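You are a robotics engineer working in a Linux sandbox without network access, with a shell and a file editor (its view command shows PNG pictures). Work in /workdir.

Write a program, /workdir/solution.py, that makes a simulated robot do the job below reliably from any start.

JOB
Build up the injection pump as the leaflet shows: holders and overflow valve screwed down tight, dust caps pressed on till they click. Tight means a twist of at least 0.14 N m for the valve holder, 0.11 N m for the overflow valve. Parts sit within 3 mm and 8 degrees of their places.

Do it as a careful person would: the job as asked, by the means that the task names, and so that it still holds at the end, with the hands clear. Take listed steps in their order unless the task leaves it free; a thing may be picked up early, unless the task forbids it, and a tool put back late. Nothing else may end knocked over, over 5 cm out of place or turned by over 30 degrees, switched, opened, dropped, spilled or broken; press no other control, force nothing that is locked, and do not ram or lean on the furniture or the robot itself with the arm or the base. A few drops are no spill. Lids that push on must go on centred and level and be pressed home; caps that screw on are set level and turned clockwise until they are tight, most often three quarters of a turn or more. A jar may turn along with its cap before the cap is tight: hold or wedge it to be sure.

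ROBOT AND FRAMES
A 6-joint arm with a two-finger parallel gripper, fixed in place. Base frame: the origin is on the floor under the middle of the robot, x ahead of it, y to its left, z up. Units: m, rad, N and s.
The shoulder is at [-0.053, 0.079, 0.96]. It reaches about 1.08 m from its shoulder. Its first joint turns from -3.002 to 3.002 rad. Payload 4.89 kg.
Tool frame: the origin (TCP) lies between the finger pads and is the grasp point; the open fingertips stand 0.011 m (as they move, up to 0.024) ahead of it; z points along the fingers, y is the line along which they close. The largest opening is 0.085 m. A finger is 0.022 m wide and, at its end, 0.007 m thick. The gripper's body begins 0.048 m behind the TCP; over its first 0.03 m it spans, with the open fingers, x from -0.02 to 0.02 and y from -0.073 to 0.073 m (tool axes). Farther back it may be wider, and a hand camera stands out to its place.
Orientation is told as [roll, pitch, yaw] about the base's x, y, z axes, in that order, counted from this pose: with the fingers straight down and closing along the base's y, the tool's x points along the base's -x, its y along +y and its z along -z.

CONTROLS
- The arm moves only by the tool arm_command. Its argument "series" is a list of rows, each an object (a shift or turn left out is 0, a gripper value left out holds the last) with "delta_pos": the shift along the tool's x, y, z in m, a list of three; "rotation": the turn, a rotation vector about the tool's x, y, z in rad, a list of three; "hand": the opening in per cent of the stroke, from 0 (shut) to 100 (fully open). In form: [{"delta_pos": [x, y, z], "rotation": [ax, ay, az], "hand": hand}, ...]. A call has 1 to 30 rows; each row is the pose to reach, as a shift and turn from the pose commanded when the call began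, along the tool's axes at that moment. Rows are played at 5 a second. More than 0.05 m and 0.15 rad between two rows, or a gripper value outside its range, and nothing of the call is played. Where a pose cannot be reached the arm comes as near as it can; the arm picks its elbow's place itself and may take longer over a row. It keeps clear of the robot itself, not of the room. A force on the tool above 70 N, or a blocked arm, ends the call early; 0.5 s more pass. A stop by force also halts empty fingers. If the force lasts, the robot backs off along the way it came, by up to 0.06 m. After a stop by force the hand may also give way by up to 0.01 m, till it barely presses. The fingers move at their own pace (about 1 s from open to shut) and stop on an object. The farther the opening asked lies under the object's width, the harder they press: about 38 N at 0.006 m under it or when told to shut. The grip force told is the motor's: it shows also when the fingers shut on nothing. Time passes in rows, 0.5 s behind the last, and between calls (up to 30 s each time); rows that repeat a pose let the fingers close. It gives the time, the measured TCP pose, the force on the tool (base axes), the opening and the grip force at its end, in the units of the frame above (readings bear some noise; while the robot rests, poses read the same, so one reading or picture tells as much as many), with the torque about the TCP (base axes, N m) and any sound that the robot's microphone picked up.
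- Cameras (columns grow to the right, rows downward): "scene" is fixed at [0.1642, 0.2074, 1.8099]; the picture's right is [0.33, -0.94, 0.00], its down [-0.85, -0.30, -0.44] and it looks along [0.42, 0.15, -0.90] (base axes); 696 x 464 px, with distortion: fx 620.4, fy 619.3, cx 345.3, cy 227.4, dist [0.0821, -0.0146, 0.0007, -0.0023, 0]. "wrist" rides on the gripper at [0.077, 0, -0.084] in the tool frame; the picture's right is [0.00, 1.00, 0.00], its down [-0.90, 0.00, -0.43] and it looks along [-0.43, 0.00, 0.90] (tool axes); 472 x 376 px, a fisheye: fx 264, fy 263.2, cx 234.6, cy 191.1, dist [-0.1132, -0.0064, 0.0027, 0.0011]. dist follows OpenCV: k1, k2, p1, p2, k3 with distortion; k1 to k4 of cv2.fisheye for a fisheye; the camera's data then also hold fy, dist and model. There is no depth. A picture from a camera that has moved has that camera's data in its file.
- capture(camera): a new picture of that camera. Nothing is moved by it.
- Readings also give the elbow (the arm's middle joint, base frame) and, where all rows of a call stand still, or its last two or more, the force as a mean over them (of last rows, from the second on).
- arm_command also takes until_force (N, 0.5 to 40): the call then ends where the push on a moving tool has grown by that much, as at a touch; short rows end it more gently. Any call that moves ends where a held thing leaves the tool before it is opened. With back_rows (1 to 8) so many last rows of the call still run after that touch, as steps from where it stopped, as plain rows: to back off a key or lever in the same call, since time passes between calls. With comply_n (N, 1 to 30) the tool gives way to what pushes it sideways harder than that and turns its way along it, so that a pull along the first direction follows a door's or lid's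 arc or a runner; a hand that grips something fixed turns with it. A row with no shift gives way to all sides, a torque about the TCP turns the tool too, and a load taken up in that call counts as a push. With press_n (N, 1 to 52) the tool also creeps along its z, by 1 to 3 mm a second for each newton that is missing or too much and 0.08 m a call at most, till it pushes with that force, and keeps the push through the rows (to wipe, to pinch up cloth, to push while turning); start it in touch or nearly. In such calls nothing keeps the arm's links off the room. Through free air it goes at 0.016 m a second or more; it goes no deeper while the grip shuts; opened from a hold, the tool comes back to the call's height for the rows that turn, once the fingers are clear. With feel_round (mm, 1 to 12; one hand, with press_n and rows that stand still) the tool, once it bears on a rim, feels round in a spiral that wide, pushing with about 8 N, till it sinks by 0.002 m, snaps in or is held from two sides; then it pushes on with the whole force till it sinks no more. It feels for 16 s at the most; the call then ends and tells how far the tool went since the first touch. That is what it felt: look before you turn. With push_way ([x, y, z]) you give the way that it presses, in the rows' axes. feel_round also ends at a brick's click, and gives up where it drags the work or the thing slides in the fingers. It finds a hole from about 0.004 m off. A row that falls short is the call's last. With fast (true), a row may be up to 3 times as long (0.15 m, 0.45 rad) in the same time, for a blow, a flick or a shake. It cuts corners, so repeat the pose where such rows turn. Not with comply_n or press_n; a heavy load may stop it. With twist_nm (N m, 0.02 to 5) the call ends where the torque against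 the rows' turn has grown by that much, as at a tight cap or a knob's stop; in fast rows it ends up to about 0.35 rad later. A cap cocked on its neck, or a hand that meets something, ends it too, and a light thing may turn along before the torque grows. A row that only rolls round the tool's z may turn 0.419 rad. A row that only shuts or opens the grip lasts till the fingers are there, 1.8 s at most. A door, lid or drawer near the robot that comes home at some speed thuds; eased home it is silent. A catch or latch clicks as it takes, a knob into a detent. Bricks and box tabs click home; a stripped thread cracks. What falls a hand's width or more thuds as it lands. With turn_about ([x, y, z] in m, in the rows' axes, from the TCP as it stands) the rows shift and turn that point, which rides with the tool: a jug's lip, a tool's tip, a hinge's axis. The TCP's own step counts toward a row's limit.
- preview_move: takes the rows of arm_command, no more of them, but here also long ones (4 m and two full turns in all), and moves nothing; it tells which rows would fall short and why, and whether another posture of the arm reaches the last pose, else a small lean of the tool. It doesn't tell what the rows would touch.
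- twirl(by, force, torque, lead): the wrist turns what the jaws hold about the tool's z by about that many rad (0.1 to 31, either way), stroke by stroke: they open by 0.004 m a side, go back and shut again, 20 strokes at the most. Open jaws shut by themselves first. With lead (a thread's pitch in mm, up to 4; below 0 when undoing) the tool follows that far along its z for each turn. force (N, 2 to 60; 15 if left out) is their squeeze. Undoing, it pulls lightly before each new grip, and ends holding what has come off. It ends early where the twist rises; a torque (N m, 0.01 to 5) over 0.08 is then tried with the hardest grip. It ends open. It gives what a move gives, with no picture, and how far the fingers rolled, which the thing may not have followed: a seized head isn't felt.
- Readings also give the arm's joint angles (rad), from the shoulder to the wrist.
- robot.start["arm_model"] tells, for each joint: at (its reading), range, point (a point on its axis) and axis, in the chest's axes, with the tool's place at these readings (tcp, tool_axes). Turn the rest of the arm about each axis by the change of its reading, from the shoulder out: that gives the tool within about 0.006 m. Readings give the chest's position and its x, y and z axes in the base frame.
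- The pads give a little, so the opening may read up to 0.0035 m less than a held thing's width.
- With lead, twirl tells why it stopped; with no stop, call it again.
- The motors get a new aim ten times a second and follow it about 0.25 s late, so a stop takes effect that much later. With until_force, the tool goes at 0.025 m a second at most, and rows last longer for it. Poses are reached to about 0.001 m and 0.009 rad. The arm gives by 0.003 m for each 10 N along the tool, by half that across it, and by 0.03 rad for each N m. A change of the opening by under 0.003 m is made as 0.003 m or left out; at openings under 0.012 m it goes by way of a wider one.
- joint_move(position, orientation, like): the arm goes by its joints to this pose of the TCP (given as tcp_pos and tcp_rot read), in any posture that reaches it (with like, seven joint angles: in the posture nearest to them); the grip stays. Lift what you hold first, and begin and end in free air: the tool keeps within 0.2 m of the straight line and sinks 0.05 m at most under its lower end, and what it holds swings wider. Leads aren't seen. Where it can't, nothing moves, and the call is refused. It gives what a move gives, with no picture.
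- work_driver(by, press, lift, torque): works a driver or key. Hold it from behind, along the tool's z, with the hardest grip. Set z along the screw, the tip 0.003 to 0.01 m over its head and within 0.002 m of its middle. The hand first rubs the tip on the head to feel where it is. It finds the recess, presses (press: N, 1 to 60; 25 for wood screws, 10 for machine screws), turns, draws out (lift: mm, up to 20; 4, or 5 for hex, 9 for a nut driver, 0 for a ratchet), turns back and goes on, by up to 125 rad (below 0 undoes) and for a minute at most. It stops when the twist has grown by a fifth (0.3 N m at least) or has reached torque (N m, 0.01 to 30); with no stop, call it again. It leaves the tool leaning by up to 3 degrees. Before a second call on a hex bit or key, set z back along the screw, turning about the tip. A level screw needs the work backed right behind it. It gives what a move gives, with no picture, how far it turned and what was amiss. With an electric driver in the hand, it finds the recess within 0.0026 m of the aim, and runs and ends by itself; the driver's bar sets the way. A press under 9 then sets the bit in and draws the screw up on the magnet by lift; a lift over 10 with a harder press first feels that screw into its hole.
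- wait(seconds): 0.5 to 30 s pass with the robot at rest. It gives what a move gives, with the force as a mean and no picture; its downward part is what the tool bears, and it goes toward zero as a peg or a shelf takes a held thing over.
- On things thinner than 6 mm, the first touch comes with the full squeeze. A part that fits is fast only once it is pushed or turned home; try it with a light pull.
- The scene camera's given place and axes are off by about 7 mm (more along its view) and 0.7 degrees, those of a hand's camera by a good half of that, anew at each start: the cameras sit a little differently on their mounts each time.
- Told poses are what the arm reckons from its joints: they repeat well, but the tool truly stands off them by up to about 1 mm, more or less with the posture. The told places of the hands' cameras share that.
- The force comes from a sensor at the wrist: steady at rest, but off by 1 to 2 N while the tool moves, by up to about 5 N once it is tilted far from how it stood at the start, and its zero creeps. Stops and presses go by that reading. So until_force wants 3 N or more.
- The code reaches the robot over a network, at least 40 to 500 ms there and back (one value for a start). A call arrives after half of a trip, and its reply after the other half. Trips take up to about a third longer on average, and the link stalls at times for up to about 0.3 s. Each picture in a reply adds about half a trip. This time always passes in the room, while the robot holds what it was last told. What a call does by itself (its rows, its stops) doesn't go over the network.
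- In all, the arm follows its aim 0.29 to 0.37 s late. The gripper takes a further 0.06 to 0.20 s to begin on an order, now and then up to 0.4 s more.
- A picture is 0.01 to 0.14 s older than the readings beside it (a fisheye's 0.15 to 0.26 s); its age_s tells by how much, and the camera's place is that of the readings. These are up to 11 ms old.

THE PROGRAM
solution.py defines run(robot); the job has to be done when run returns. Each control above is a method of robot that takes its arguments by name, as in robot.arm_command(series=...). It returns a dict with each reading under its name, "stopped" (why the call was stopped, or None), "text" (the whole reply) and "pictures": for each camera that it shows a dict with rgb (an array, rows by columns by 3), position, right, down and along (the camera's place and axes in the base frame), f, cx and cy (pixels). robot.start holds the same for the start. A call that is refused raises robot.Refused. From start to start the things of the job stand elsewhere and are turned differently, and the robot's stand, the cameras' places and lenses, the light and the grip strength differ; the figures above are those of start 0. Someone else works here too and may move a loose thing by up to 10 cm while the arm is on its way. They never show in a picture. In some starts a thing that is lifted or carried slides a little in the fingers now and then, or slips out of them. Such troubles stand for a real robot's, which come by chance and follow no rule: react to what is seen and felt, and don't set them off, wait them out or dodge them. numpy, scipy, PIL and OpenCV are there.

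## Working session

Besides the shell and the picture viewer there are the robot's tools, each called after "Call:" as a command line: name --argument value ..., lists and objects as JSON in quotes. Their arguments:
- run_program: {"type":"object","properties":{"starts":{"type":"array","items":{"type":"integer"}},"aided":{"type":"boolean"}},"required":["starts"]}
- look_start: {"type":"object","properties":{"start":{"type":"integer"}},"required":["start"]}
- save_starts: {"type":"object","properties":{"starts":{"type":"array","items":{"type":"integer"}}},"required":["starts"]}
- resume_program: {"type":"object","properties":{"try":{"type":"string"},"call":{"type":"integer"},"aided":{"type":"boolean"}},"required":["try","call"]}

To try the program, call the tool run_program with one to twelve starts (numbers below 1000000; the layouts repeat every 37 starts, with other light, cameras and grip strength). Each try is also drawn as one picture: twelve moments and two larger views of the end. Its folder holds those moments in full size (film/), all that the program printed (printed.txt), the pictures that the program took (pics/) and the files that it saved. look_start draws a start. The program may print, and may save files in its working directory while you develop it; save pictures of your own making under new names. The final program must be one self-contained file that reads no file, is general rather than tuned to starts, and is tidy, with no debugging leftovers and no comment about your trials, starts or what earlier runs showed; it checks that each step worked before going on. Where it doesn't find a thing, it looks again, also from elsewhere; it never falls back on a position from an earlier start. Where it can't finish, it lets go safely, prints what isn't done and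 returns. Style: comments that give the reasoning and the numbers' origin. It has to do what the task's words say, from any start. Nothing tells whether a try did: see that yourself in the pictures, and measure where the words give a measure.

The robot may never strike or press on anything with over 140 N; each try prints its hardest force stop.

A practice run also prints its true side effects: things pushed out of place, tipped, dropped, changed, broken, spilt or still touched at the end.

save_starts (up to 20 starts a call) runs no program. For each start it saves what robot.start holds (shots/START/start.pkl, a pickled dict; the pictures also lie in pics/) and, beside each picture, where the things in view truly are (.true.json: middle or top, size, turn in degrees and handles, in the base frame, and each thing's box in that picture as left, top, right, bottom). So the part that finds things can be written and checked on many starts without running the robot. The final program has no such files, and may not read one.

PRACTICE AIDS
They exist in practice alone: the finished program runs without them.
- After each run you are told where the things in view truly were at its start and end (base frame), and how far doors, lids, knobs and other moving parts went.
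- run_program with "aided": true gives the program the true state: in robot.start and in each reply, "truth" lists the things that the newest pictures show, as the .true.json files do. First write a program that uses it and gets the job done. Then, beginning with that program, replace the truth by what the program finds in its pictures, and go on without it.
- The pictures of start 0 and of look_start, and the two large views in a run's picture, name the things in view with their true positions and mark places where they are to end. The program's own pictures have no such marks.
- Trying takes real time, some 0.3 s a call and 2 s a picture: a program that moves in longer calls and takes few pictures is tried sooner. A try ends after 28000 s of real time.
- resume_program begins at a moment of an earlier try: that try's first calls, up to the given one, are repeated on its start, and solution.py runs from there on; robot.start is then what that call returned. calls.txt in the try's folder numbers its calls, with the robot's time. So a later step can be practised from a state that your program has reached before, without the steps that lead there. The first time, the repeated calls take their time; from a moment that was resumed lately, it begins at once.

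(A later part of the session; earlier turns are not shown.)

Call:
run_program --starts '[139,136,137,138,140,141,142,143,145,146,147,148]'

```text
start 139: the program ran to its end; ended at 1770 s after 591 calls; force stops 0; side effects: none; picture: runs/035_start139/film.png
truly, at the start (base frame, m): delivery valve middle [0.643, 0.335, 0.755], turned 69.0 degrees; delivery spring middle [0.736, 0.337, 0.75], turned 152.0 degrees; delivery valve middle [0.653, 0.46, 0.755], turned -97.0 degrees; delivery spring middle [0.61, 0.266, 0.75], turned -8.0 degrees; delivery valve middle [0.665, 0.521, 0.755], turned -156.0 degrees; delivery spring middle [0.64, 0.159, 0.75], turned 72.0 degrees; delivery valve middle [0.715, 0.293, 0.755], turned 41.0 degrees; delivery spring middle [0.74, 0.398, 0.76], turned 32.0 degrees; valve holder middle [0.57, 0.158, 0.752], turned 119.0 degrees; dust cap middle [0.68, 0.178, 0.749], turned 108.0 degrees; valve holder middle [0.726, 0.133, 0.752], turned -20.0 degrees; dust cap middle [0.65, 0.232, 0.749], turned -112.0 degrees; valve holder middle [0.545, 0.049, 0.752], turned 39.0 degrees; dust cap middle [0.529, -0.169, 0.749], turned -22.0 degrees; valve holder middle [0.667, -0.09, 0.762], turned -104.0 degrees; dust cap middle [0.675, 0.126, 0.749], turned -156.0 degrees
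truly, at the end (base frame, m): valve holder middle [0.83, 0.226, 0.87], turned 85.0 degrees; dust cap middle [0.83, 0.226, 0.889], turned 125.0 degrees; valve holder middle [0.842, 0.272, 0.87], turned -168.0 degrees; dust cap middle [0.819, 0.179, 0.889], turned -114.0 degrees; valve holder middle [0.819, 0.179, 0.87], turned 73.0 degrees; dust cap middle [0.807, 0.132, 0.889], turned 18.0 degrees; valve holder middle [0.807, 0.132, 0.87], turned 90.0 degrees; dust cap middle [0.842, 0.272, 0.889], turned -137.0 degrees; overflow valve middle [0.795, 0.084, 0.866], turned 157.0 degrees; leaflet middle [1.021, 0.028, 0.873], turned -121.0 degrees; parts board middle [0.619, -0.023, 0.748], turned -104.0 degrees
The pump is built up.

start 136: the program ran to its end; ended at 1905 s after 696 calls; force stops 0; side effects: none; picture: runs/035_start136/film.png
truly, at the start (base frame, m): delivery valve middle [0.639, 0.458, 0.755], turned -159.0 degrees; delivery spring middle [0.693, 0.332, 0.75], turned -16.0 degrees; delivery valve middle [0.723, 0.601, 0.747], turned -87.0 degrees; delivery spring middle [0.691, 0.771, 0.75], turned 141.0 degrees; delivery valve middle [0.627, 0.648, 0.765], turned 60.0 degrees; delivery spring middle [0.57, 0.374, 0.75], turned -61.0 degrees; delivery valve middle [0.719, 0.698, 0.747], turned -87.0 degrees; delivery spring middle [0.673, 0.393, 0.75], turned -157.0 degrees; valve holder middle [0.565, 0.21, 0.753], turned -96.0 degrees; dust cap middle [0.69, 0.295, 0.749], turned -97.0 degrees; valve holder middle [0.73, -0.057, 0.752], turned -55.0 degrees; dust cap middle [0.609, 0.041, 0.758], turned -146.0 degrees; valve holder middle [0.759, 0.1, 0.752], turned 44.0 degrees; dust cap middle [0.595,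 0.34, 0.749], turned -75.0 degrees; valve holder middle [0.783, 0.189, 0.752], turned -87.0 degrees; dust cap middle [0.706, 0.433, 0.749], turned 5.0 degrees
truly, at the end (base frame, m): valve holder middle [0.803, 0.419, 0.87], turned 167.0 degrees; dust cap middle [0.799, 0.467, 0.889], turned -80.0 degrees; valve holder middle [0.808, 0.371, 0.87], turned -32.0 degrees; dust cap middle [0.813, 0.323, 0.889], turned -108.0 degrees; valve holder middle [0.813, 0.323, 0.87], turned -37.0 degrees; dust cap middle [0.808, 0.371, 0.889], turned -64.0 degrees; valve holder middle [0.799, 0.467, 0.87], turned -132.0 degrees; dust cap middle [0.803, 0.419, 0.889], turned -11.0 degrees; overflow valve middle [0.818, 0.274, 0.866], turned -177.0 degrees; leaflet middle [1.057, 0.337, 0.873], turned -83.0 degrees; parts board middle [0.66, 0.131, 0.748], turned -82.0 degrees
valve holder 3: the arm did not get to its goal (stopped in row 8: the held thing left the tool; the commanded pose is now the measured one)
overflow valve: the arm did not get to its goal (stopped in row 16: the held thing left the tool; the commanded pose is now the measured one)
The pump is built up.

start 137: the program ran to its end; ended at 1858 s after 615 calls; force stops 0; side effects: none; picture: runs/035_start137/film.png
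truly, at the start (base frame, m): delivery valve middle [0.67, 0.213, 0.755], turned 82.0 degrees; delivery spring middle [0.583, 0.062, 0.75], turned -43.0 degrees; delivery valve middle [0.575, 0.391, 0.755], turned 125.0 degrees; delivery spring middle [0.849, 0.374, 0.745], turned -71.0 degrees; delivery valve middle [0.723, 0.555, 0.755], turned 169.0 degrees; delivery spring middle [0.707, 0.167, 0.758], turned -58.0 degrees; delivery valve middle [0.748, 0.528, 0.747], turned -162.0 degrees; delivery spring middle [0.481, 0.029, 0.75], turned 48.0 degrees; valve holder middle [0.531, 0.087, 0.752], turned -141.0 degrees; dust cap middle [0.593, 0.131, 0.749], turned 35.0 degrees; valve holder middle [0.459, -0.227, 0.762], turned -124.0 degrees; dust cap middle [0.711, -0.234, 0.749], turned -157.0 degrees; valve holder middle [0.498, -0.345, 0.752], turned -76.0 degrees; dust cap middle [0.471, -0.024, 0.749], turned -24.0 degrees; valve holder middle [0.434, -0.133, 0.752], turned 127.0 degrees; dust cap middle [0.652, -0.137, 0.749], turned 50.0 degrees
truly, at the end (base frame, m): valve holder middle [0.749, 0.142, 0.87], turned 32.0 degrees; dust cap middle [0.739, 0.095, 0.889], turned 43.0 degrees; valve holder middle [0.719, 0.001, 0.87], turned -174.0 degrees; dust cap middle [0.719, 0.001, 0.889], turned -127.0 degrees; valve holder middle [0.729, 0.048, 0.87], turned -1.0 degrees; dust cap middle [0.729, 0.048, 0.889], turned -5.0 degrees; valve holder middle [0.739, 0.095, 0.87], turned 10.0 degrees; dust cap middle [0.749, 0.142, 0.889], turned 48.0 degrees; overflow valve middle [0.709, -0.048, 0.866], turned -6.0 degrees; leaflet middle [0.912, -0.01, 0.873], turned -107.0 degrees; parts board middle [0.537, -0.161, 0.748], turned -102.0 degrees
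spring 2: the fingers did not get down to the spring
The pump is built up.

start 138: the program ran to its end; ended at 1864 s after 707 calls; force stops 0; side effects: none; picture: runs/035_start138/film.png
truly, at the start (base frame, m): delivery valve middle [0.888, -0.072, 0.755], turned 51.0 degrees; delivery spring middle [0.625, -0.018, 0.75], turned -107.0 degrees; delivery valve middle [1.01, 0.065, 0.755], turned 36.0 degrees; delivery spring middle [0.91, 0.15, 0.75], turned -70.0 degrees; delivery valve middle [0.934, -0.082, 0.755], turned 171.0 degrees; delivery spring middle [0.665, -0.187, 0.745], turned 46.0 degrees; delivery valve middle [0.512, -0.175, 0.755], turned -89.0 degrees; delivery spring middle [0.599, -0.114, 0.75], turned 88.0 degrees; valve holder middle [0.56, -0.247, 0.755], turned -33.0 degrees; dust cap middle [0.683, -0.092, 0.749], turned -179.0 degrees; valve holder middle [0.342, -0.388, 0.762], turned -64.0 degrees; dust cap middle [0.573, -0.391, 0.749], turned -167.0 degrees; valve holder middle [0.439, -0.305, 0.762], turned 173.0 degrees; dust cap middle [0.581, -0.185, 0.749], turned -2.0 degrees; valve holder middle [0.371, -0.244, 0.752], turned -174.0 degrees; dust cap middle [0.579, -0.328, 0.749], turned 95.0 degrees
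truly, at the end (base frame, m): valve holder middle [0.779, -0.182, 0.87], turned 44.0 degrees; dust cap middle [0.746, -0.217, 0.889], turned 178.0 degrees; valve holder middle [0.746, -0.217, 0.87], turned 103.0 degrees; dust cap middle [0.68, -0.287, 0.889], turned 119.0 degrees; valve holder middle [0.713, -0.252, 0.87], turned 0.0 degrees; dust cap middle [0.713, -0.252, 0.889], turned 7.0 degrees; valve holder middle [0.68, -0.287, 0.87], turned -145.0 degrees; dust cap middle [0.779, -0.182, 0.889], turned 127.0 degrees; overflow valve middle [0.646, -0.323, 0.866], turned 155.0 degrees; leaflet middle [0.848, -0.452, 0.873], turned -140.0 degrees; parts board middle [0.44, -0.33, 0.748], turned -133.0 degrees
delivery valve 1: the delivery valve slipped out of the fingers
spring 1: the arm did not get to its goal (stopped in row 5: the held thing left the tool; the commanded pose is now the measured one)
valve holder 2: no free way to the next pose
valve holder 3: no free way to the next pose
valve holder 4: no free way to the next pose
The pump is built up.

start 140: the program ran to its end; ended at 1893 s after 627 calls; force stops 0; side effects: none; picture: runs/035_start140/film.png
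truly, at the start (base frame, m): delivery valve middle [0.566, 0.295, 0.755], turned 76.0 degrees; delivery spring middle [0.637, 0.576, 0.75], turned 27.0 degrees; delivery valve middle [0.702, 0.184, 0.755], turned -65.0 degrees; delivery spring middle [0.718, 0.337, 0.75], turned -77.0 degrees; delivery valve middle [0.64, 0.441, 0.755], turned 115.0 degrees; delivery spring middle [0.57, 0.146, 0.75], turned 45.0 degrees; delivery valve middle [0.623, 0.128, 0.755], turned -180.0 degrees; delivery spring middle [0.839, 0.568, 0.76], turned -162.0 degrees; valve holder middle [0.667, 0.296, 0.752], turned 124.0 degrees; dust cap middle [0.734, -0.1, 0.749], turned -61.0 degrees; valve holder middle [0.588, 0.222, 0.752], turned -149.0 degrees; dust cap middle [0.675, -0.198, 0.749], turned -175.0 degrees; valve holder middle [0.546, -0.164, 0.762], turned -127.0 degrees; dust cap middle [0.69, 0.238, 0.749], turned 80.0 degrees; valve holder middle [0.513, 0.11, 0.752], turned -84.0 degrees; dust cap middle [0.518, -0.207, 0.758], turned -43.0 degrees
truly, at the end (base frame, m): valve holder middle [0.795, 0.265, 0.87], turned -112.0 degrees; dust cap middle [0.795, 0.265, 0.889], turned -25.0 degrees; valve holder middle [0.788, 0.218, 0.87], turned 159.0 degrees; dust cap middle [0.78, 0.171, 0.889], turned -131.0 degrees; valve holder middle [0.772, 0.123, 0.87], turned -117.0 degrees; dust cap middle [0.788, 0.218, 0.889], turned 97.0 degrees; valve holder middle [0.78, 0.171, 0.87], turned -115.0 degrees; dust cap middle [0.772, 0.123, 0.889], turned 12.0 degrees; overflow valve middle [0.764, 0.074, 0.866], turned 0.0 degrees; leaflet middle [0.977, 0.153, 0.873], turned -110.0 degrees; parts board middle [0.57, -0.088, 0.748], turned -104.0 degrees
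valve holder 3: the valve holder is no longer where it was
The pump is built up.

start 141: the program ran to its end; ended at 1665 s after 612 calls; force stops 0; side effects: none; picture: runs/035_start141/film.png
truly, at the start (base frame, m): delivery valve middle [0.563, 0.605, 0.765], turned -159.0 degrees; delivery spring middle [0.559, 0.338, 0.75], turned 32.0 degrees; delivery valve middle [0.528, 0.683, 0.755], turned -180.0 degrees; delivery spring middle [0.617, 0.488, 0.76], turned -110.0 degrees; delivery valve middle [0.617, 0.379, 0.755], turned 152.0 degrees; delivery spring middle [0.563, 0.696, 0.75], turned 71.0 degrees; delivery valve middle [0.759, 0.66, 0.755], turned -175.0 degrees; delivery spring middle [0.541, 0.487, 0.76], turned -178.0 degrees; valve holder middle [0.622, 0.185, 0.752], turned 174.0 degrees; dust cap middle [0.59, 0.178, 0.749], turned -162.0 degrees; valve holder middle [0.458, 0.149, 0.752], turned -154.0 degrees; dust cap middle [0.6, 0.293, 0.749], turned 67.0 degrees; valve holder middle [0.543, -0.109, 0.762], turned 4.0 degrees; dust cap middle [0.484, 0.021, 0.749], turned -141.0 degrees; valve holder middle [0.573, -0.162, 0.752], turned 20.0 degrees; dust cap middle [0.56, 0.038, 0.758], turned -125.0 degrees
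truly, at the end (base frame, m): valve holder middle [0.709, 0.375, 0.87], turned -53.0 degrees; dust cap middle [0.709, 0.375, 0.889], turned -132.0 degrees; valve holder middle [0.709, 0.327, 0.87], turned 178.0 degrees; dust cap middle [0.709, 0.327, 0.889], turned 79.0 degrees; valve holder middle [0.711, 0.231, 0.87], turned -20.0 degrees; dust cap middle [0.711, 0.231, 0.889], turned -107.0 degrees; valve holder middle [0.71, 0.279, 0.87], turned -4.0 degrees; dust cap middle [0.71, 0.279, 0.889], turned -87.0 degrees; overflow valve middle [0.711, 0.181, 0.866], turned 15.0 degrees; leaflet middle [0.954, 0.351, 0.873], turned -74.0 degrees; parts board middle [0.594, -0.003, 0.748], turned -87.0 degrees
spring 4: the arm did not get to its goal (stopped in row 12: the held thing left the tool; the commanded pose is now the measured one)
The pump is built up.

start 142: the program ran to its end; ended at 1651 s after 599 calls; force stops 0; side effects: none; picture: runs/035_start142/film.png
truly, at the start (base frame, m): delivery valve middle [0.478, 0.463, 0.765], turned 165.0 degrees; delivery spring middle [0.468, 0.374, 0.75], turned 140.0 degrees; delivery valve middle [0.365, 0.524, 0.765], turned 150.0 degrees; delivery spring middle [0.534, 0.676, 0.75], turned 23.0 degrees; delivery valve middle [0.56, 0.591, 0.755], turned -129.0 degrees; delivery spring middle [0.447, 0.285, 0.75], turned -55.0 degrees; delivery valve middle [0.323, 0.609, 0.755], turned 126.0 degrees; delivery spring middle [0.308, 0.442, 0.75], turned -172.0 degrees; valve holder middle [0.571, 0.311, 0.752], turned 152.0 degrees; dust cap middle [0.713, 0.176, 0.749], turned -152.0 degrees; valve holder middle [0.818, 0.007, 0.752], turned -176.0 degrees; dust cap middle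 [0.84, 0.157, 0.749], turned -126.0 degrees; valve holder middle [0.829, -0.049, 0.752], turned -168.0 degrees; dust cap middle [0.787, 0.204, 0.749], turned -113.0 degrees; valve holder middle [0.536, 0.222, 0.752], turned -144.0 degrees; dust cap middle [0.551, 0.063, 0.749], turned 136.0 degrees
truly, at the end (base frame, m): valve holder middle [0.604, 0.421, 0.87], turned 160.0 degrees; dust cap middle [0.604, 0.421, 0.889], turned -121.0 degrees; valve holder middle [0.682, 0.3, 0.87], turned 23.0 degrees; dust cap middle [0.656, 0.341, 0.889], turned -96.0 degrees; valve holder middle [0.656, 0.341, 0.87], turned 161.0 degrees; dust cap middle [0.63, 0.381, 0.889], turned -80.0 degrees; valve holder middle [0.63, 0.381, 0.87], turned 54.0 degrees; dust cap middle [0.682, 0.3, 0.889], turned 175.0 degrees; overflow valve middle [0.709, 0.258, 0.866], turned 54.0 degrees; leaflet middle [0.852, 0.493, 0.873], turned -70.0 degrees; parts board middle [0.666, 0.057, 0.748], turned -57.0 degrees
The pump is built up.

start 143: the program ran to its end; ended at 1905 s after 682 calls; force stops 0; side effects: none; picture: runs/035_start143/film.png
truly, at the start (base frame, m): delivery valve middle [0.825, 0.562, 0.747], turned 87.0 degrees; delivery spring middle [0.695, 0.349, 0.745], turned 176.0 degrees; delivery valve middle [0.854, 0.467, 0.755], turned -17.0 degrees; delivery spring middle [0.702, 0.29, 0.75], turned -15.0 degrees; delivery valve middle [0.765, 0.122, 0.747], turned -90.0 degrees; delivery spring middle [0.631, 0.419, 0.75], turned 4.0 degrees; delivery valve middle [0.632, 0.283, 0.755], turned 106.0 degrees; delivery spring middle [0.646, 0.173, 0.75], turned 54.0 degrees; valve holder middle [0.716, 0.102, 0.752], turned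 -178.0 degrees; dust cap middle [0.663, -0.055, 0.758], turned 162.0 degrees; valve holder middle [0.805, 0.266, 0.76], turned 168.0 degrees; dust cap middle [0.823, -0.029, 0.749], turned -76.0 degrees; valve holder middle [0.781, -0.134, 0.752], turned 160.0 degrees; dust cap middle [0.66, 0.223, 0.749], turned 30.0 degrees; valve holder middle [0.582, -0.066, 0.752], turned 28.0 degrees; dust cap middle [0.751, 0.221, 0.749], turned -177.0 degrees
truly, at the end (base frame, m): valve holder middle [0.859, 0.241, 0.87], turned 43.0 degrees; dust cap middle [0.853, 0.145, 0.889], turned -172.0 degrees; valve holder middle [0.862, 0.289, 0.87], turned -102.0 degrees; dust cap middle [0.862, 0.289, 0.889], turned -86.0 degrees; valve holder middle [0.853, 0.145, 0.87], turned -106.0 degrees; dust cap middle [0.856, 0.193, 0.889], turned 28.0 degrees; valve holder middle [0.856, 0.193, 0.87], turned 16.0 degrees; dust cap middle [0.859, 0.241, 0.889], turned -160.0 degrees; overflow valve middle [0.85, 0.095, 0.866], turned 146.0 degrees; leaflet middle [1.073, 0.313, 0.873], turned -84.0 degrees; parts board middle [0.667, -0.05, 0.748], turned -95.0 degrees
delivery valve 4: the fingers did not close on the delivery valve
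delivery valve 4: the delivery valve is no longer where it was
The pump is built up.

start 145: the program ran to its end; ended at 1939 s after 653 calls; force stops 0; side effects: none; picture: runs/035_start145/film.png
truly, at the start (base frame, m): delivery valve middle [0.64, 0.69, 0.755], turned 160.0 degrees; delivery spring middle [0.48, 0.467, 0.75], turned -140.0 degrees; delivery valve middle [0.583, 0.521, 0.765], turned -130.0 degrees; delivery spring middle [0.687, 0.596, 0.75], turned -102.0 degrees; delivery valve middle [0.667, 0.592, 0.747], turned 85.0 degrees; delivery spring middle [0.578, 0.484, 0.76], turned -146.0 degrees; delivery valve middle [0.64, 0.654, 0.755], turned 41.0 degrees; delivery spring middle [0.578, 0.569, 0.76], turned -11.0 degrees; valve holder middle [0.59, 0.186, 0.752], turned -17.0 degrees; dust cap middle [0.498, -0.081, 0.749], turned -151.0 degrees; valve holder middle [0.493, 0.331, 0.752], turned -59.0 degrees; dust cap middle [0.491, 0.056, 0.749], turned -96.0 degrees; valve holder middle [0.675, 0.06, 0.753], turned 54.0 degrees; dust cap middle [0.673, 0.087, 0.748], turned 100.0 degrees; valve holder middle [0.665, -0.188, 0.752], turned 52.0 degrees; dust cap middle [0.565, -0.18, 0.749], turned -132.0 degrees
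truly, at the end (base frame, m): valve holder middle [0.722, 0.346, 0.87], turned -71.0 degrees; dust cap middle [0.724, 0.298, 0.889], turned -97.0 degrees; valve holder middle [0.724, 0.298, 0.87], turned -32.0 degrees; dust cap middle [0.722, 0.346, 0.889], turned -53.0 degrees; valve holder middle [0.726, 0.25, 0.87], turned -113.0 degrees; dust cap middle [0.727, 0.202, 0.889], turned 99.0 degrees; valve holder middle [0.727, 0.202, 0.87], turned -83.0 degrees; dust cap middle [0.726, 0.25, 0.889], turned -81.0 degrees; overflow valve middle [0.729, 0.152, 0.866], turned 140.0 degrees; leaflet middle [0.97, 0.393, 0.873], turned -103.0 degrees; parts board middle [0.59, 0.001, 0.748], turned -88.0 degrees; parts board middle [0.581, 0.501, 0.749], turned -84.0 degrees
The pump is built up.

start 146: the program ran to its end; ended at 1651 s after 590 calls; force stops 0; side effects: none; picture: runs/035_start146/film.png
truly, at the start (base frame, m): delivery valve middle [0.805, 0.164, 0.755], turned 117.0 degrees; delivery spring middle [0.736, 0.022, 0.75], turned 26.0 degrees; delivery valve middle [0.688, 0.321, 0.755], turned -81.0 degrees; delivery spring middle [0.853, 0.307, 0.76], turned -87.0 degrees; delivery valve middle [0.762, 0.446, 0.755], turned 43.0 degrees; delivery spring middle [0.663, 0.129, 0.75], turned 29.0 degrees; delivery valve middle [0.681, 0.005, 0.755], turned 177.0 degrees; delivery spring middle [0.786, 0.085, 0.75], turned -90.0 degrees; valve holder middle [0.716, -0.148, 0.762], turned 91.0 degrees; dust cap middle [0.601, -0.05, 0.749], turned -171.0 degrees; valve holder middle [0.619, -0.206, 0.762], turned 60.0 degrees; dust cap middle [0.879, -0.215, 0.749], turned -45.0 degrees; valve holder middle [0.565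, -0.204, 0.752], turned 179.0 degrees; dust cap middle [0.812, -0.145, 0.749], turned 84.0 degrees; valve holder middle [0.718, 0.098, 0.752], turned 27.0 degrees; dust cap middle [0.811, -0.236, 0.749], turned 51.0 degrees
truly, at the end (base frame, m): valve holder middle [0.857, -0.01, 0.87], turned -97.0 degrees; dust cap middle [0.88, 0.083, 0.889], turned -150.0 degrees; valve holder middle [0.869, 0.037, 0.87], turned -63.0 degrees; dust cap middle [0.869, 0.037, 0.889], turned -13.0 degrees; valve holder middle [0.88, 0.083, 0.87], turned 101.0 degrees; dust cap middle [0.892, 0.13, 0.889], turned 33.0 degrees; valve holder middle [0.892, 0.13, 0.87], turned 69.0 degrees; dust cap middle [0.857, -0.01, 0.889], turned 80.0 degrees; overflow valve middle [0.845, -0.058, 0.866], turned -131.0 degrees; leaflet middle [1.11, -0.127, 0.873], turned -98.0 degrees; parts board middle [0.669, -0.165, 0.748], turned -104.0 degrees; parts board middle [0.882, 0.328, 0.749], turned -128.0 degrees
The pump is built up.

start 147: the program ran to its end; ended at 1572 s after 568 calls; force stops 0; side effects: none; picture: runs/035_start147/film.png
truly, at the start (base frame, m): delivery valve middle [0.609, 0.696, 0.755], turned 163.0 degrees; delivery spring middle [0.695, 0.489, 0.75], turned 22.0 degrees; delivery valve middle [0.784, 0.489, 0.755], turned 78.0 degrees; delivery spring middle [0.641, 0.145, 0.745], turned 87.0 degrees; delivery valve middle [0.562, 0.204, 0.755], turned 7.0 degrees; delivery spring middle [0.646, 0.402, 0.76], turned 52.0 degrees; delivery valve middle [0.549, 0.262, 0.755], turned -30.0 degrees; delivery spring middle [0.587, 0.317, 0.75], turned 87.0 degrees; valve holder middle [0.598, -0.084, 0.753], turned -132.0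 degrees; dust cap middle [0.503, 0.343, 0.749], turned -29.0 degrees; valve holder middle [0.49, 0.196, 0.752], turned -100.0 degrees; dust cap middle [0.481, 0.267, 0.749], turned -54.0 degrees; valve holder middle [0.576, 0.153, 0.752], turned -68.0 degrees; dust cap middle [0.604, 0.21, 0.749], turned 55.0 degrees; valve holder middle [0.674, -0.139, 0.752], turned 24.0 degrees; dust cap middle [0.466, 0.135, 0.749], turned -31.0 degrees
truly, at the end (base frame, m): valve holder middle [0.721, 0.142, 0.87], turned -150.0 degrees; dust cap middle [0.728, 0.238, 0.889], turned -40.0 degrees; valve holder middle [0.728, 0.238, 0.87], turned 170.0 degrees; dust cap middle [0.725, 0.19, 0.889], turned -54.0 degrees; valve holder middle [0.732, 0.286, 0.87], turned -17.0 degrees; dust cap middle [0.732, 0.286, 0.889], turned 63.0 degrees; valve holder middle [0.725, 0.19, 0.87], turned 37.0 degrees; dust cap middle [0.721, 0.142, 0.889], turned -20.0 degrees; overflow valve middle [0.717, 0.093, 0.866], turned -92.0 degrees; leaflet middle [0.984, 0.309, 0.873], turned -78.0 degrees; parts board middle [0.518, -0.068, 0.748], turned -94.0 degrees
The pump is built up.

start 148: the program ran to its end; ended at 1718 s after 638 calls; force stops 0; side effects: none; picture: runs/035_start148/film.png
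truly, at the start (base frame, m): delivery valve middle [0.566, 0.436, 0.755], turned -146.0 degrees; delivery spring middle [0.571, 0.67, 0.745], turned -114.0 degrees; delivery valve middle [0.521, 0.557, 0.755], turned 92.0 degrees; delivery spring middle [0.671, 0.691, 0.76], turned -153.0 degrees; delivery valve middle [0.637, 0.475, 0.755], turned 159.0 degrees; delivery spring middle [0.576, 0.567, 0.76], turned 36.0 degrees; delivery valve middle [0.589, 0.315, 0.755], turned 49.0 degrees; delivery spring middle [0.59, 0.469, 0.75], turned 141.0 degrees; valve holder middle [0.519, 0.391, 0.752], turned 103.0 degrees; dust cap middle [0.547, 0.487, 0.749], turned 30.0 degrees; valve holder middle [0.599, 0.367, 0.752], turned -37.0 degrees; dust cap middle [0.801, -0.021, 0.749], turned -10.0 degrees; valve holder middle [0.566, 0.167, 0.762], turned 153.0 degrees; dust cap middle [0.68, 0.13, 0.748], turned -103.0 degrees; valve holder middle [0.508, 0.102, 0.752], turned 116.0 degrees; dust cap middle [0.561, -0.071, 0.758], turned 0.0 degrees
truly, at the end (base frame, m): valve holder middle [0.742, 0.38, 0.87], turned 79.0 degrees; dust cap middle [0.742, 0.38, 0.889], turned 30.0 degrees; valve holder middle [0.743, 0.428, 0.87], turned -114.0 degrees; dust cap middle [0.743, 0.428, 0.889], turned 37.0 degrees; valve holder middle [0.739, 0.284, 0.87], turned 103.0 degrees; dust cap middle [0.739, 0.284, 0.889], turned -143.0 degrees; valve holder middle [0.741, 0.332, 0.87], turned 90.0 degrees; dust cap middle [0.741, 0.332, 0.889], turned 56.0 degrees; overflow valve middle [0.738, 0.234, 0.866], turned -103.0 degrees; leaflet middle [0.94, 0.327, 0.873], turned -88.0 degrees; parts board middle [0.585, 0.041, 0.748], turned -102.0 degrees
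The pump is built up.
```

```bash
cd /workdir; ls runs/035_start138 runs/035_start138/film; cat runs/035_start138/printed.txt; wc -l runs/035_start138/calls.txt; head -5 runs/035_start138/calls.txt | cut -c1-300; python3 -c "
from PIL import Image
import glob
print(Image.open('runs/035_start138/film.png').size)
for f in sorted(glob.glob('runs/035_start138/film/*')): print(f, Image.open(f).size)
"; grep -n "no free way" solution.py
```

```text
runs/035_start138:
calls.txt
film
film.png
pics
printed.txt
solution.py

runs/035_start138/film:
00_0s.png
01_37s.png
02_116s.png
03_168s.png
04_271s.png
05_377s.png
06_582s.png
07_840s.png
08_1085s.png
09_1280s.png
10_1617s.png
11_1864s.png
delivery valve 1: the delivery valve slipped out of the fingers
spring 1: the arm did not get to its goal (stopped in row 5: the held thing left the tool; the commanded pose is now the measured one)
valve holder 2: no free way to the next pose
valve holder 3: no free way to the next pose
valve holder 4: no free way to the next pose
The pump is built up.
707 runs/035_start138/calls.txt
1 1.7 s arm_command
2 1.8 s capture
3 3.7 s arm_command
4 3.8 s capture
5 5.9 s arm_command
(1280, 1000)
runs/035_start138/film/00_0s.png (640, 400)
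runs/035_start138/film/01_37s.png (640, 400)
runs/035_start138/film/02_116s.png (640, 400)
runs/035_start138/film/03_168s.png (640, 400)
runs/035_start138/film/04_271s.png (640, 400)
runs/035_start138/film/05_377s.png (640, 400)
runs/035_start138/film/06_582s.png (640, 400)
runs/035_start138/film/07_840s.png (640, 400)
runs/035_start138/film/08_1085s.png (640, 400)
runs/035_start138/film/09_1280s.png (640, 400)
runs/035_start138/film/10_1617s.png (640, 400)
runs/035_start138/film/11_1864s.png (640, 400)
1272:            raise Trouble("no free way to the next pose")
```

View /workdir/runs/035_start138/film.png

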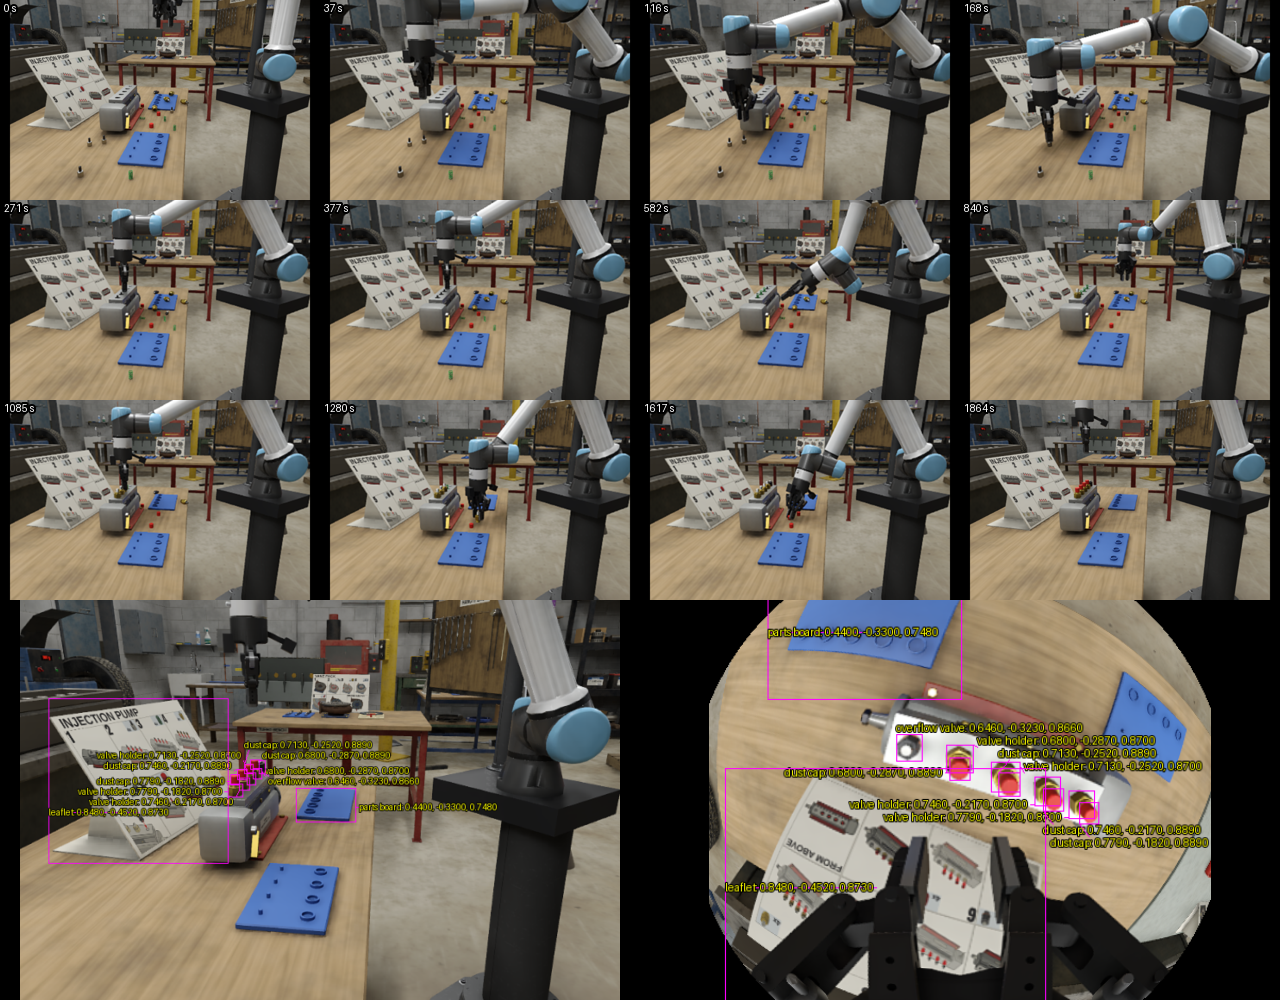

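```bash
cd /workdir && sed -n 1085,1400p solution.py
```

```text
    aside = np.array([-1, -2.5, -6, 1, 2.5, 6])[:, None, None] * MM
    x, agreement = climb(contrast, np.zeros(3), steps)
    return Solid(frame_at(x), boxes), agreement


def find_boards(evidence, bench, grid):
    """Boards are blue patches of the right size; their rings tell which way round they lie."""
    blue = Blend(evidence, grid + 10 * MM * UP).of([one.blue for one in evidence])
    patches = cv2.morphologyEx(np.uint8(blue > 0.5), cv2.MORPH_OPEN, disc(3))
    boards = []
    for outline in cv2.findContours(patches, cv2.RETR_EXTERNAL, cv2.CHAIN_APPROX_NONE)[0]:
        points = np.float32(grid[outline[:, 0, 1], outline[:, 0, 0], :2])
        middle, size, angle = cv2.minAreaRect(points)
        if not 0.015 < np.prod(size) < 0.05:
            continue
        frame = pose([*middle, bench.height], turn((angle + 90 * (size[1] > size[0])) * DEG * UP))
        board, agreement = max((fit_board(boxes, evidence, frame, [4 * MM, 4 * MM, 0.03])
                                for boxes in BOARDS), key=lambda fit: fit[1])
        rings = np.vstack([box_points(*box.ravel() / MM, 2) for box in board.boxes[1:]])
        ways = [board.frame, board.frame @ pose(rotation=turn(np.pi * UP))]
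        edges = [one.edges.sum(0) * (one.blue > 0.5) for one in evidence]
        board.frame = max(ways, key=lambda way: Blend(evidence, moved(way, rings)).of(edges).mean())
        if agreement > 0.4:
            boards.append(board)
    return boards


def find_top_and_leaflet(evidence, bench, grid):
    """The bench's top and the leaflet's foot: floor and paper are bluer than the wood."""
    blend = Blend(evidence, grid)
    seen = blend.worth.max(0) > 0.02
    bluish = cv2.medianBlur(np.float32(blend.of([one.bluish for one in evidence])), 3)
    # The pump is bolted on square with the bench, so the edges run along the grid. The back edge
    # is beyond the arm's reach.
    wood, span = seen * np.where(bluish < 0.13, 1, -1), round(BENCH_LENGTH / CELL)
    column = np.convolve(wood.sum(0), np.ones(span), "valid").argmax()
    row = np.cumsum(wood[:len(wood) // 3, column:column + span].sum(1)).argmin()
    corner = moved(inverse(bench.pump.frame), grid[0, 0])
    left, front = (corner[:2] + CELL * np.array([column - 0.5, row + 0.5])) / MM
    top = Solid(bench.pump.frame, [(left, left + BENCH_LENGTH / MM, front, 380, -5, 0)])

    # The paper begins at a straight line of its width; the bench shows before it and beside it.
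    paper = np.float32(np.clip((bluish - 0.25) / 0.15, -1, 1) * seen * (bluish < 0.8))
    half = LEAFLET_WIDTH / 2
    probes = [(box_points(8 - half, half - 8, 5, 17, 0, 0, 12), 1),
              (box_points(-half, half, -17, -5, 0, 0, 12), -1),
              *[(box_points(*sorted((side * (half + 10), side * (half + 46))), 4, 16, 0, 0, 12), -3)
                for side in (1, -1)]]
    points = np.vstack([points for points, _ in probes])
    signs = np.concatenate([np.full(len(points), sign) for points, sign in probes])

    def contrast(x):
        cells = (points @ turn(x[2] * UP).T + [x[0], x[1], 0] - corner) / CELL
        return signs @ read(paper, np.float32(cells[None, :, :2]))[0] / np.abs(signs).sum()

    tries = itertools.product(np.arange(-0.3, 0.31, 0.04), np.arange(0.08, 0.3, 0.012),
                              np.arange(-36, 37, 4) * DEG)
    x, agreement = climb(contrast, max(tries, key=contrast), [0.02, 0.006, 0.03])
    frame = bench.pump.frame @ pose([x[0], x[1], 0], turn(x[2] * UP) @ turn(-LEAFLET_LEAN * EX))
    return top, Solid(frame, [LEAFLET_BOX]) if agreement > 0.3 else bench.leaflet


# ---------------------------------------------------------------------------------------------
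# Getting about and looking.
# ---------------------------------------------------------------------------------------------

NARROW = 0.03            # the fingers' opening while the empty hand travels and looks
CLEAR = 0.045            # no loose part stands higher, not even a valve on a board (40 mm)


def upright(tool):
    """The pose with the lean taken out of it."""
    z = tool[:3, 2]
    return pose(tool[:3, 3], turn(unit(np.cross(z, -UP)) * angle_between(z, -UP)) @ tool[:3, :3])


def tool_turns(leans, sides, spins):
    """Tool orientations: each lean from the vertical, to each side, at each spin; and the leans."""
    swings = [lean * heading(side) for lean in leans
              for side in np.arange(sides if lean else 1) * 2 * np.pi / sides]
    spun = turn(np.arange(spins)[:, None] * 2 * np.pi / spins * UP) @ TOOL_DOWN
    return ((turn(swings)[:, None] @ spun).reshape(-1, 3, 3),
            np.repeat(np.linalg.norm(swings, axis=1), spins))


class Mover:
    """Moves the hand about the bench without touching anything, and takes pictures."""

    def __init__(self, robot):
        self.robot = robot
        self.arm = Arm(robot)
        self.kinematics = self.arm.kinematics
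        self.bench = Bench(self.kinematics)
        self.correction = np.zeros(6)
        self.load = None                 # the carried part, with its frame in the tool's frame

    def shoot(self):
        return View(self.arm.picture(), self.arm.opening, self.correction)

    def room_at(self, tool, opening=None, **options):
        opening = self.arm.opening if opening is None else opening
        return self.bench.hand_room(tool, opening, self.load, **options)

    def raised(self, tools, height):
        """The poses lifted to a height, and drawn towards the robot if the reach needs that."""
        lifted = shifted(tools, np.maximum(0, height - tools[..., 2, 3])[..., None] * UP)
        inward = unit((self.kinematics.base - tools[..., :3, 3]) * [1, 1, 0])
        for _ in range(60):
            within = self.kinematics.joints(lifted)[..., 2:3] > self.kinematics.limits[2, 0]
            if within.all():
                break
            lifted = shifted(lifted, 5 * MM * inward * ~within)
        return lifted

    def cruising(self, tool):
        """The least height for travel, at which the hand clears any loose part, known or not.

        A part is carried no higher than that, since it bounces the farther the deeper it falls.
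        """
        if self.load is None:
            return self.bench.height + CLEAR + 0.065       # the fingertips, with 40 mm to spare
        points = np.vstack([self.load.points(), hand_points(round(self.arm.opening, 3))[0]])
        return self.bench.height + CLEAR - (points @ tool[2, :3]).min()

    def swing(self, corners, step, step_turn):
        """Poses on a way on which all joints turn evenly from corner to corner.

        Such a way cannot leave the arm's reach; where it would sag, it is lifted.
        """
        path = []
        for start, end in zip(corners, corners[1:]):
            first, last = self.kinematics.joints(np.array([start, end]))
            count, excess = 1, np.inf
            while excess > 1 and count < 400:
                leg = self.raised(self.kinematics.links(np.linspace(first, last, count + 1))[3],
                                  np.linspace(start[2, 3], end[2, 3], count + 1))
                steps = inverse(leg[:-1]) @ leg[1:]
                excess = max(np.linalg.norm(steps[:, :3, 3], axis=1).max() / step,
                             np.linalg.norm(turn_of(steps[:, :3, :3]), axis=1).max() / step_turn)
                count = int(np.ceil(count * max(excess, 1)))
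            path += list(leg[1:])
        return path

    def detours(self, goal):
        """Corners by which a part can go round the pump rather than high over it: they lie on a
        lane 0.15 m in front of it, well away from the bench's edge."""
        pump, start = self.bench.pump.frame, self.arm.tool
        halfway = self.kinematics.links(self.kinematics.joints(np.array([start, goal])).mean(0))[3]
        first, second = (shifted(tool, -((inverse(pump) @ tool)[1, 3] + 0.15) * pump[:3, 1])
                         for tool in (start, halfway))
        return [second], [first], [first, second]

    def route(self, goal, opening=None):
        """The lowest free way up, across and down to the goal, as its corners; or None."""
        start = self.arm.tool

        def room(tool):
            return self.room_at(tool, opening, forearm=0.04)

        def free(tool):
            # 15 mm of room; less only over and close by an end that has less itself.
            needed = min(little + 0.15 * np.linalg.norm((tool - end)[:3, 3] * [1, 1, 0.1])
                         for end, little in ends)
            return room(tool) > np.clip(needed, -0.5, 15 * MM) - MM

        ends = [(tool, 0.6 * room(tool)) for tool in (start, goal)]
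        extras = np.array([0, 15, 30, 50, 75, 110, 160, 220, 290]) * MM
        ways = [*itertools.product(extras, [[], *(self.detours(goal) if self.load else [])]),
                # A leaning hand may swing its camera into the forearm; an upright one cannot.
                *itertools.product(extras, [[upright(start), upright(goal)]])]
        for extra, between in ways:
            corners = [self.raised(tool, self.cruising(tool) + extra)
                       for tool in (start, *between, goal)]
            if np.isnan(self.kinematics.joints(np.array(corners))).any():
                continue
            path = [*self.swing(corners, 0.02, 0.1), *line(start, corners[0], 0.015),
                    *line(corners[-1], goal, 0.015)]
            if all(map(free, path[::4])) and all(map(free, path)):
                return corners
        return None

    def travel(self, goal, opening=None, corners=None):
        """Go to a pose in free air, setting the empty fingers on the way."""
        opening = opening if self.load is None else None
        corners = corners or self.route(goal, max(self.arm.opening, opening or 0))
        if corners is None:
            raise Trouble("no free way to the next pose")
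        first, last = corners[0], corners[-1]
        # The arm follows late and cuts corners, so a corner's pose is given twice. A part is
        # carried at 0.15 m a second, so that it would not fly far if it slipped.
        path = [*line(self.arm.tool, first), first] if first[2, 3] > self.arm.tool[2, 3] else []
        path += [*self.swing(corners, 0.045 if self.load is None else 0.03, 0.14), last]
        stopped = self.arm.play(path, opening=opening)
        distance, angle = gap_between(self.arm.tool, goal)
        if not stopped and (distance > 3 * MM or angle > 0.02):
            stopped = self.arm.play([*line(self.arm.tool, goal, 0.03), goal])
        distance, angle = gap_between(self.arm.tool, goal)
        if stopped or distance > 8 * MM or angle > 0.05:
            raise Trouble(f"the arm did not get to its goal ({stopped or 'out of reach'})")

    def look(self, target, distance, awkward, leans=(0, 15, 30, 45), ups=(-3, 10, 22, 30)):
        """Take a picture of a point from about that distance.

        awkward(directions) rates the directions from the point to the camera; ups are the
        angles above the picture's middle at which the point may appear (the fingers are below).
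        """
        turns, lean = tool_turns(np.array(leans) * DEG, 8, 16)
        options = []
        for up, aside, farther in itertools.product(ups, (0, -18, 18), (1, 1.2, 1.5, 1.9)):
            ray = CAMERA_MOUNT[:3, :3] @ unit([np.tan(aside * DEG), -np.tan(up * DEG), 1])
            back = -turns @ ray
            tools = pose(target + back * distance * farther - turns @ CAMERA_MOUNT[:3, 3], turns)
            joints = self.kinematics.joints(tools)
            wrist_way = np.abs(joints[:, 5] - self.kinematics.joints(self.arm.tool)[5])
            cost = (awkward(back) + lean / (30 * DEG) + 0.3 * np.nan_to_num(wrist_way)
                    + 0.2 * np.abs(joints[:, 5]) + abs(aside) / 60 + 4 * (farther - 1))
            good = self.kinematics.allowed(joints) & (back[:, 2] > 0.2)
            options += zip(cost[good], tools[good])
        options.sort(key=lambda option: option[0])
        blocked = 0
        for _, tool in options[:2500]:
            sight = np.linspace(target, moved(tool, CAMERA_MOUNT[:3, 3]), 24)[3:]
            if any(solid.distance(sight).min() < 6 * MM for solid in self.bench.fixtures()):
                continue
            opening = max(self.arm.opening, NARROW)
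            if self.room_at(tool, opening) < 18 * MM:
                continue
            corners = self.route(tool, opening)
            if corners:
                self.travel(tool, NARROW, corners)
                return self.shoot()
            blocked += 1
            if blocked > 8:
                break
        raise Trouble("no place to look from")

    def look_from(self, target, direction, distance, **options):
        return self.look(target, distance,
                         lambda back: (angle_between(back, direction) / (12 * DEG)) ** 2, **options)

    def creep(self, goal, slowly=8 * MM, force=4.0):
        """Go straight to a pose, or till something resists; tells whether anything did.

        A stop takes 0.3 s and the arm gives 0.3 mm a newton. So at 5 mm a second, on the last
        stretch, the push grows by only some 5 N more; at 15 mm a second by 15 N.
        """
        way = goal[:3, 3] - self.arm.tool[:3, 3]
        path = [self.arm.tool]
        if np.linalg.norm(way) > slowly + MM:
            path += list(line(path[0], shifted(goal, -slowly * unit(way)), 3 * MM))
        return bool(self.arm.play([*path[1:], *line(path[-1], goal, MM)], until_force=force))

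    def push(self, force, path, **options):
        """Press straight down all through the poses."""
        down = (-UP @ self.arm.tool[:3, :3]).tolist()
        self.arm.play(path, press_n=force, push_way=down, **options)

    def rise(self, by):
        self.arm.go(self.raised(self.arm.tool, self.arm.tool[2, 3] + by), 0.02)

    def find_pump(self):
        """Look round from high above the bench till the pump shows, then go closer."""
        base, here = self.kinematics.base, self.arm.tool[:3, 3]
        bearing = np.arctan2(*(here - base)[1::-1])
        sides = sorted(np.arange(-1.5, 1.6, 0.5), key=lambda side: abs(side - bearing / 2))
        for radius, side in itertools.product((0.68, 0.54, 0.76), sides):
            # The hand leans outwards, so that its fingers hide nothing within the arm's reach.
            axes = turn(side * UP) @ leaning(12 * DEG)
            self.travel(pose(base + radius * heading(side) + 0.17 * UP, axes), NARROW)
            pump = spot_pump(self.shoot(), self.bench.height)
            if pump is None:
                continue
            # A second picture from closer by must show the same row.
            middle = moved(pump, [0.025, 0, PUMP_TOP])
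            axes = turn(np.arctan2(*(middle - base)[1::-1]) * UP) @ TOOL_DOWN
            self.travel(self.raised(pose(middle + 0.04 * axes[:, 0], axes), middle[2] + 0.17))
            view = self.shoot()
            pump = spot_pump(view, pump[2, 3])
            if pump is None or np.linalg.norm(moved(pump, [0.025, 0, PUMP_TOP]) - middle) > 0.04:
                continue
            # The row is spaced so evenly that it may be read backwards, but the pump's front is
            # the side from which it is worked on.
            if (base - middle) @ pump[:3, 1] > 0:
                pump = pump @ pose([PORT_X[0] + PORT_X[-1], 0, 0], turn(np.pi * UP))
            if match_rims(view, pump, 4)[3] > 0.4:
                return pump, view
        raise Trouble("the pump was not found")

    def set_pump(self, frame):
        self.bench.pump = Solid(frame, PUMP_BOXES)
        self.bench.height = frame[2, 3]

    def measure_pump(self):
        """Find the pump and calibrate the camera on it."""
        pump, view = self.find_pump()
        self.set_pump(pump)
        # Till the leaflet has been measured, keep out of all the room behind the pump.
        self.bench.leaflet = Solid(pump @ pose([0, 0.06, 0], turn(-24 * DEG * EX)),
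                                   [(-350, 350, 0, 200, 0, 310)])
        views, middle = [view], moved(pump, [0.025, 0, PUMP_TOP])
        # Turning the hand about the vertical shows the mount's error across the tool; leaning
        # it shows the error along the tool.
        for spin, lean, distance in ((0, -25, 0.17), (0, 0, 0.16), (70, 0, 0.17), (140, 0, 0.17),
                                     (70, 22, 0.17), (-70, 22, 0.17), (-140, 0, 0.17),
                                     (-70, 0, 0.17)):
            axes = pump[:3, :3] @ turn((90 + spin) * DEG * UP) @ leaning(-lean * DEG)
            tool = pose(middle - axes @ moved(CAMERA_MOUNT, distance * UP), axes)
            if self.room_at(tool) > 15 * MM and self.route(tool, NARROW):
                self.travel(tool)
                views.append(self.shoot())
        self.correction, pump, miss = calibrate(views, pump, self.correction)
        if len(views) < 5 or miss > 0.6:
            raise Trouble("the camera could not be calibrated on the pump")
        self.set_pump(pump)
        return views
```

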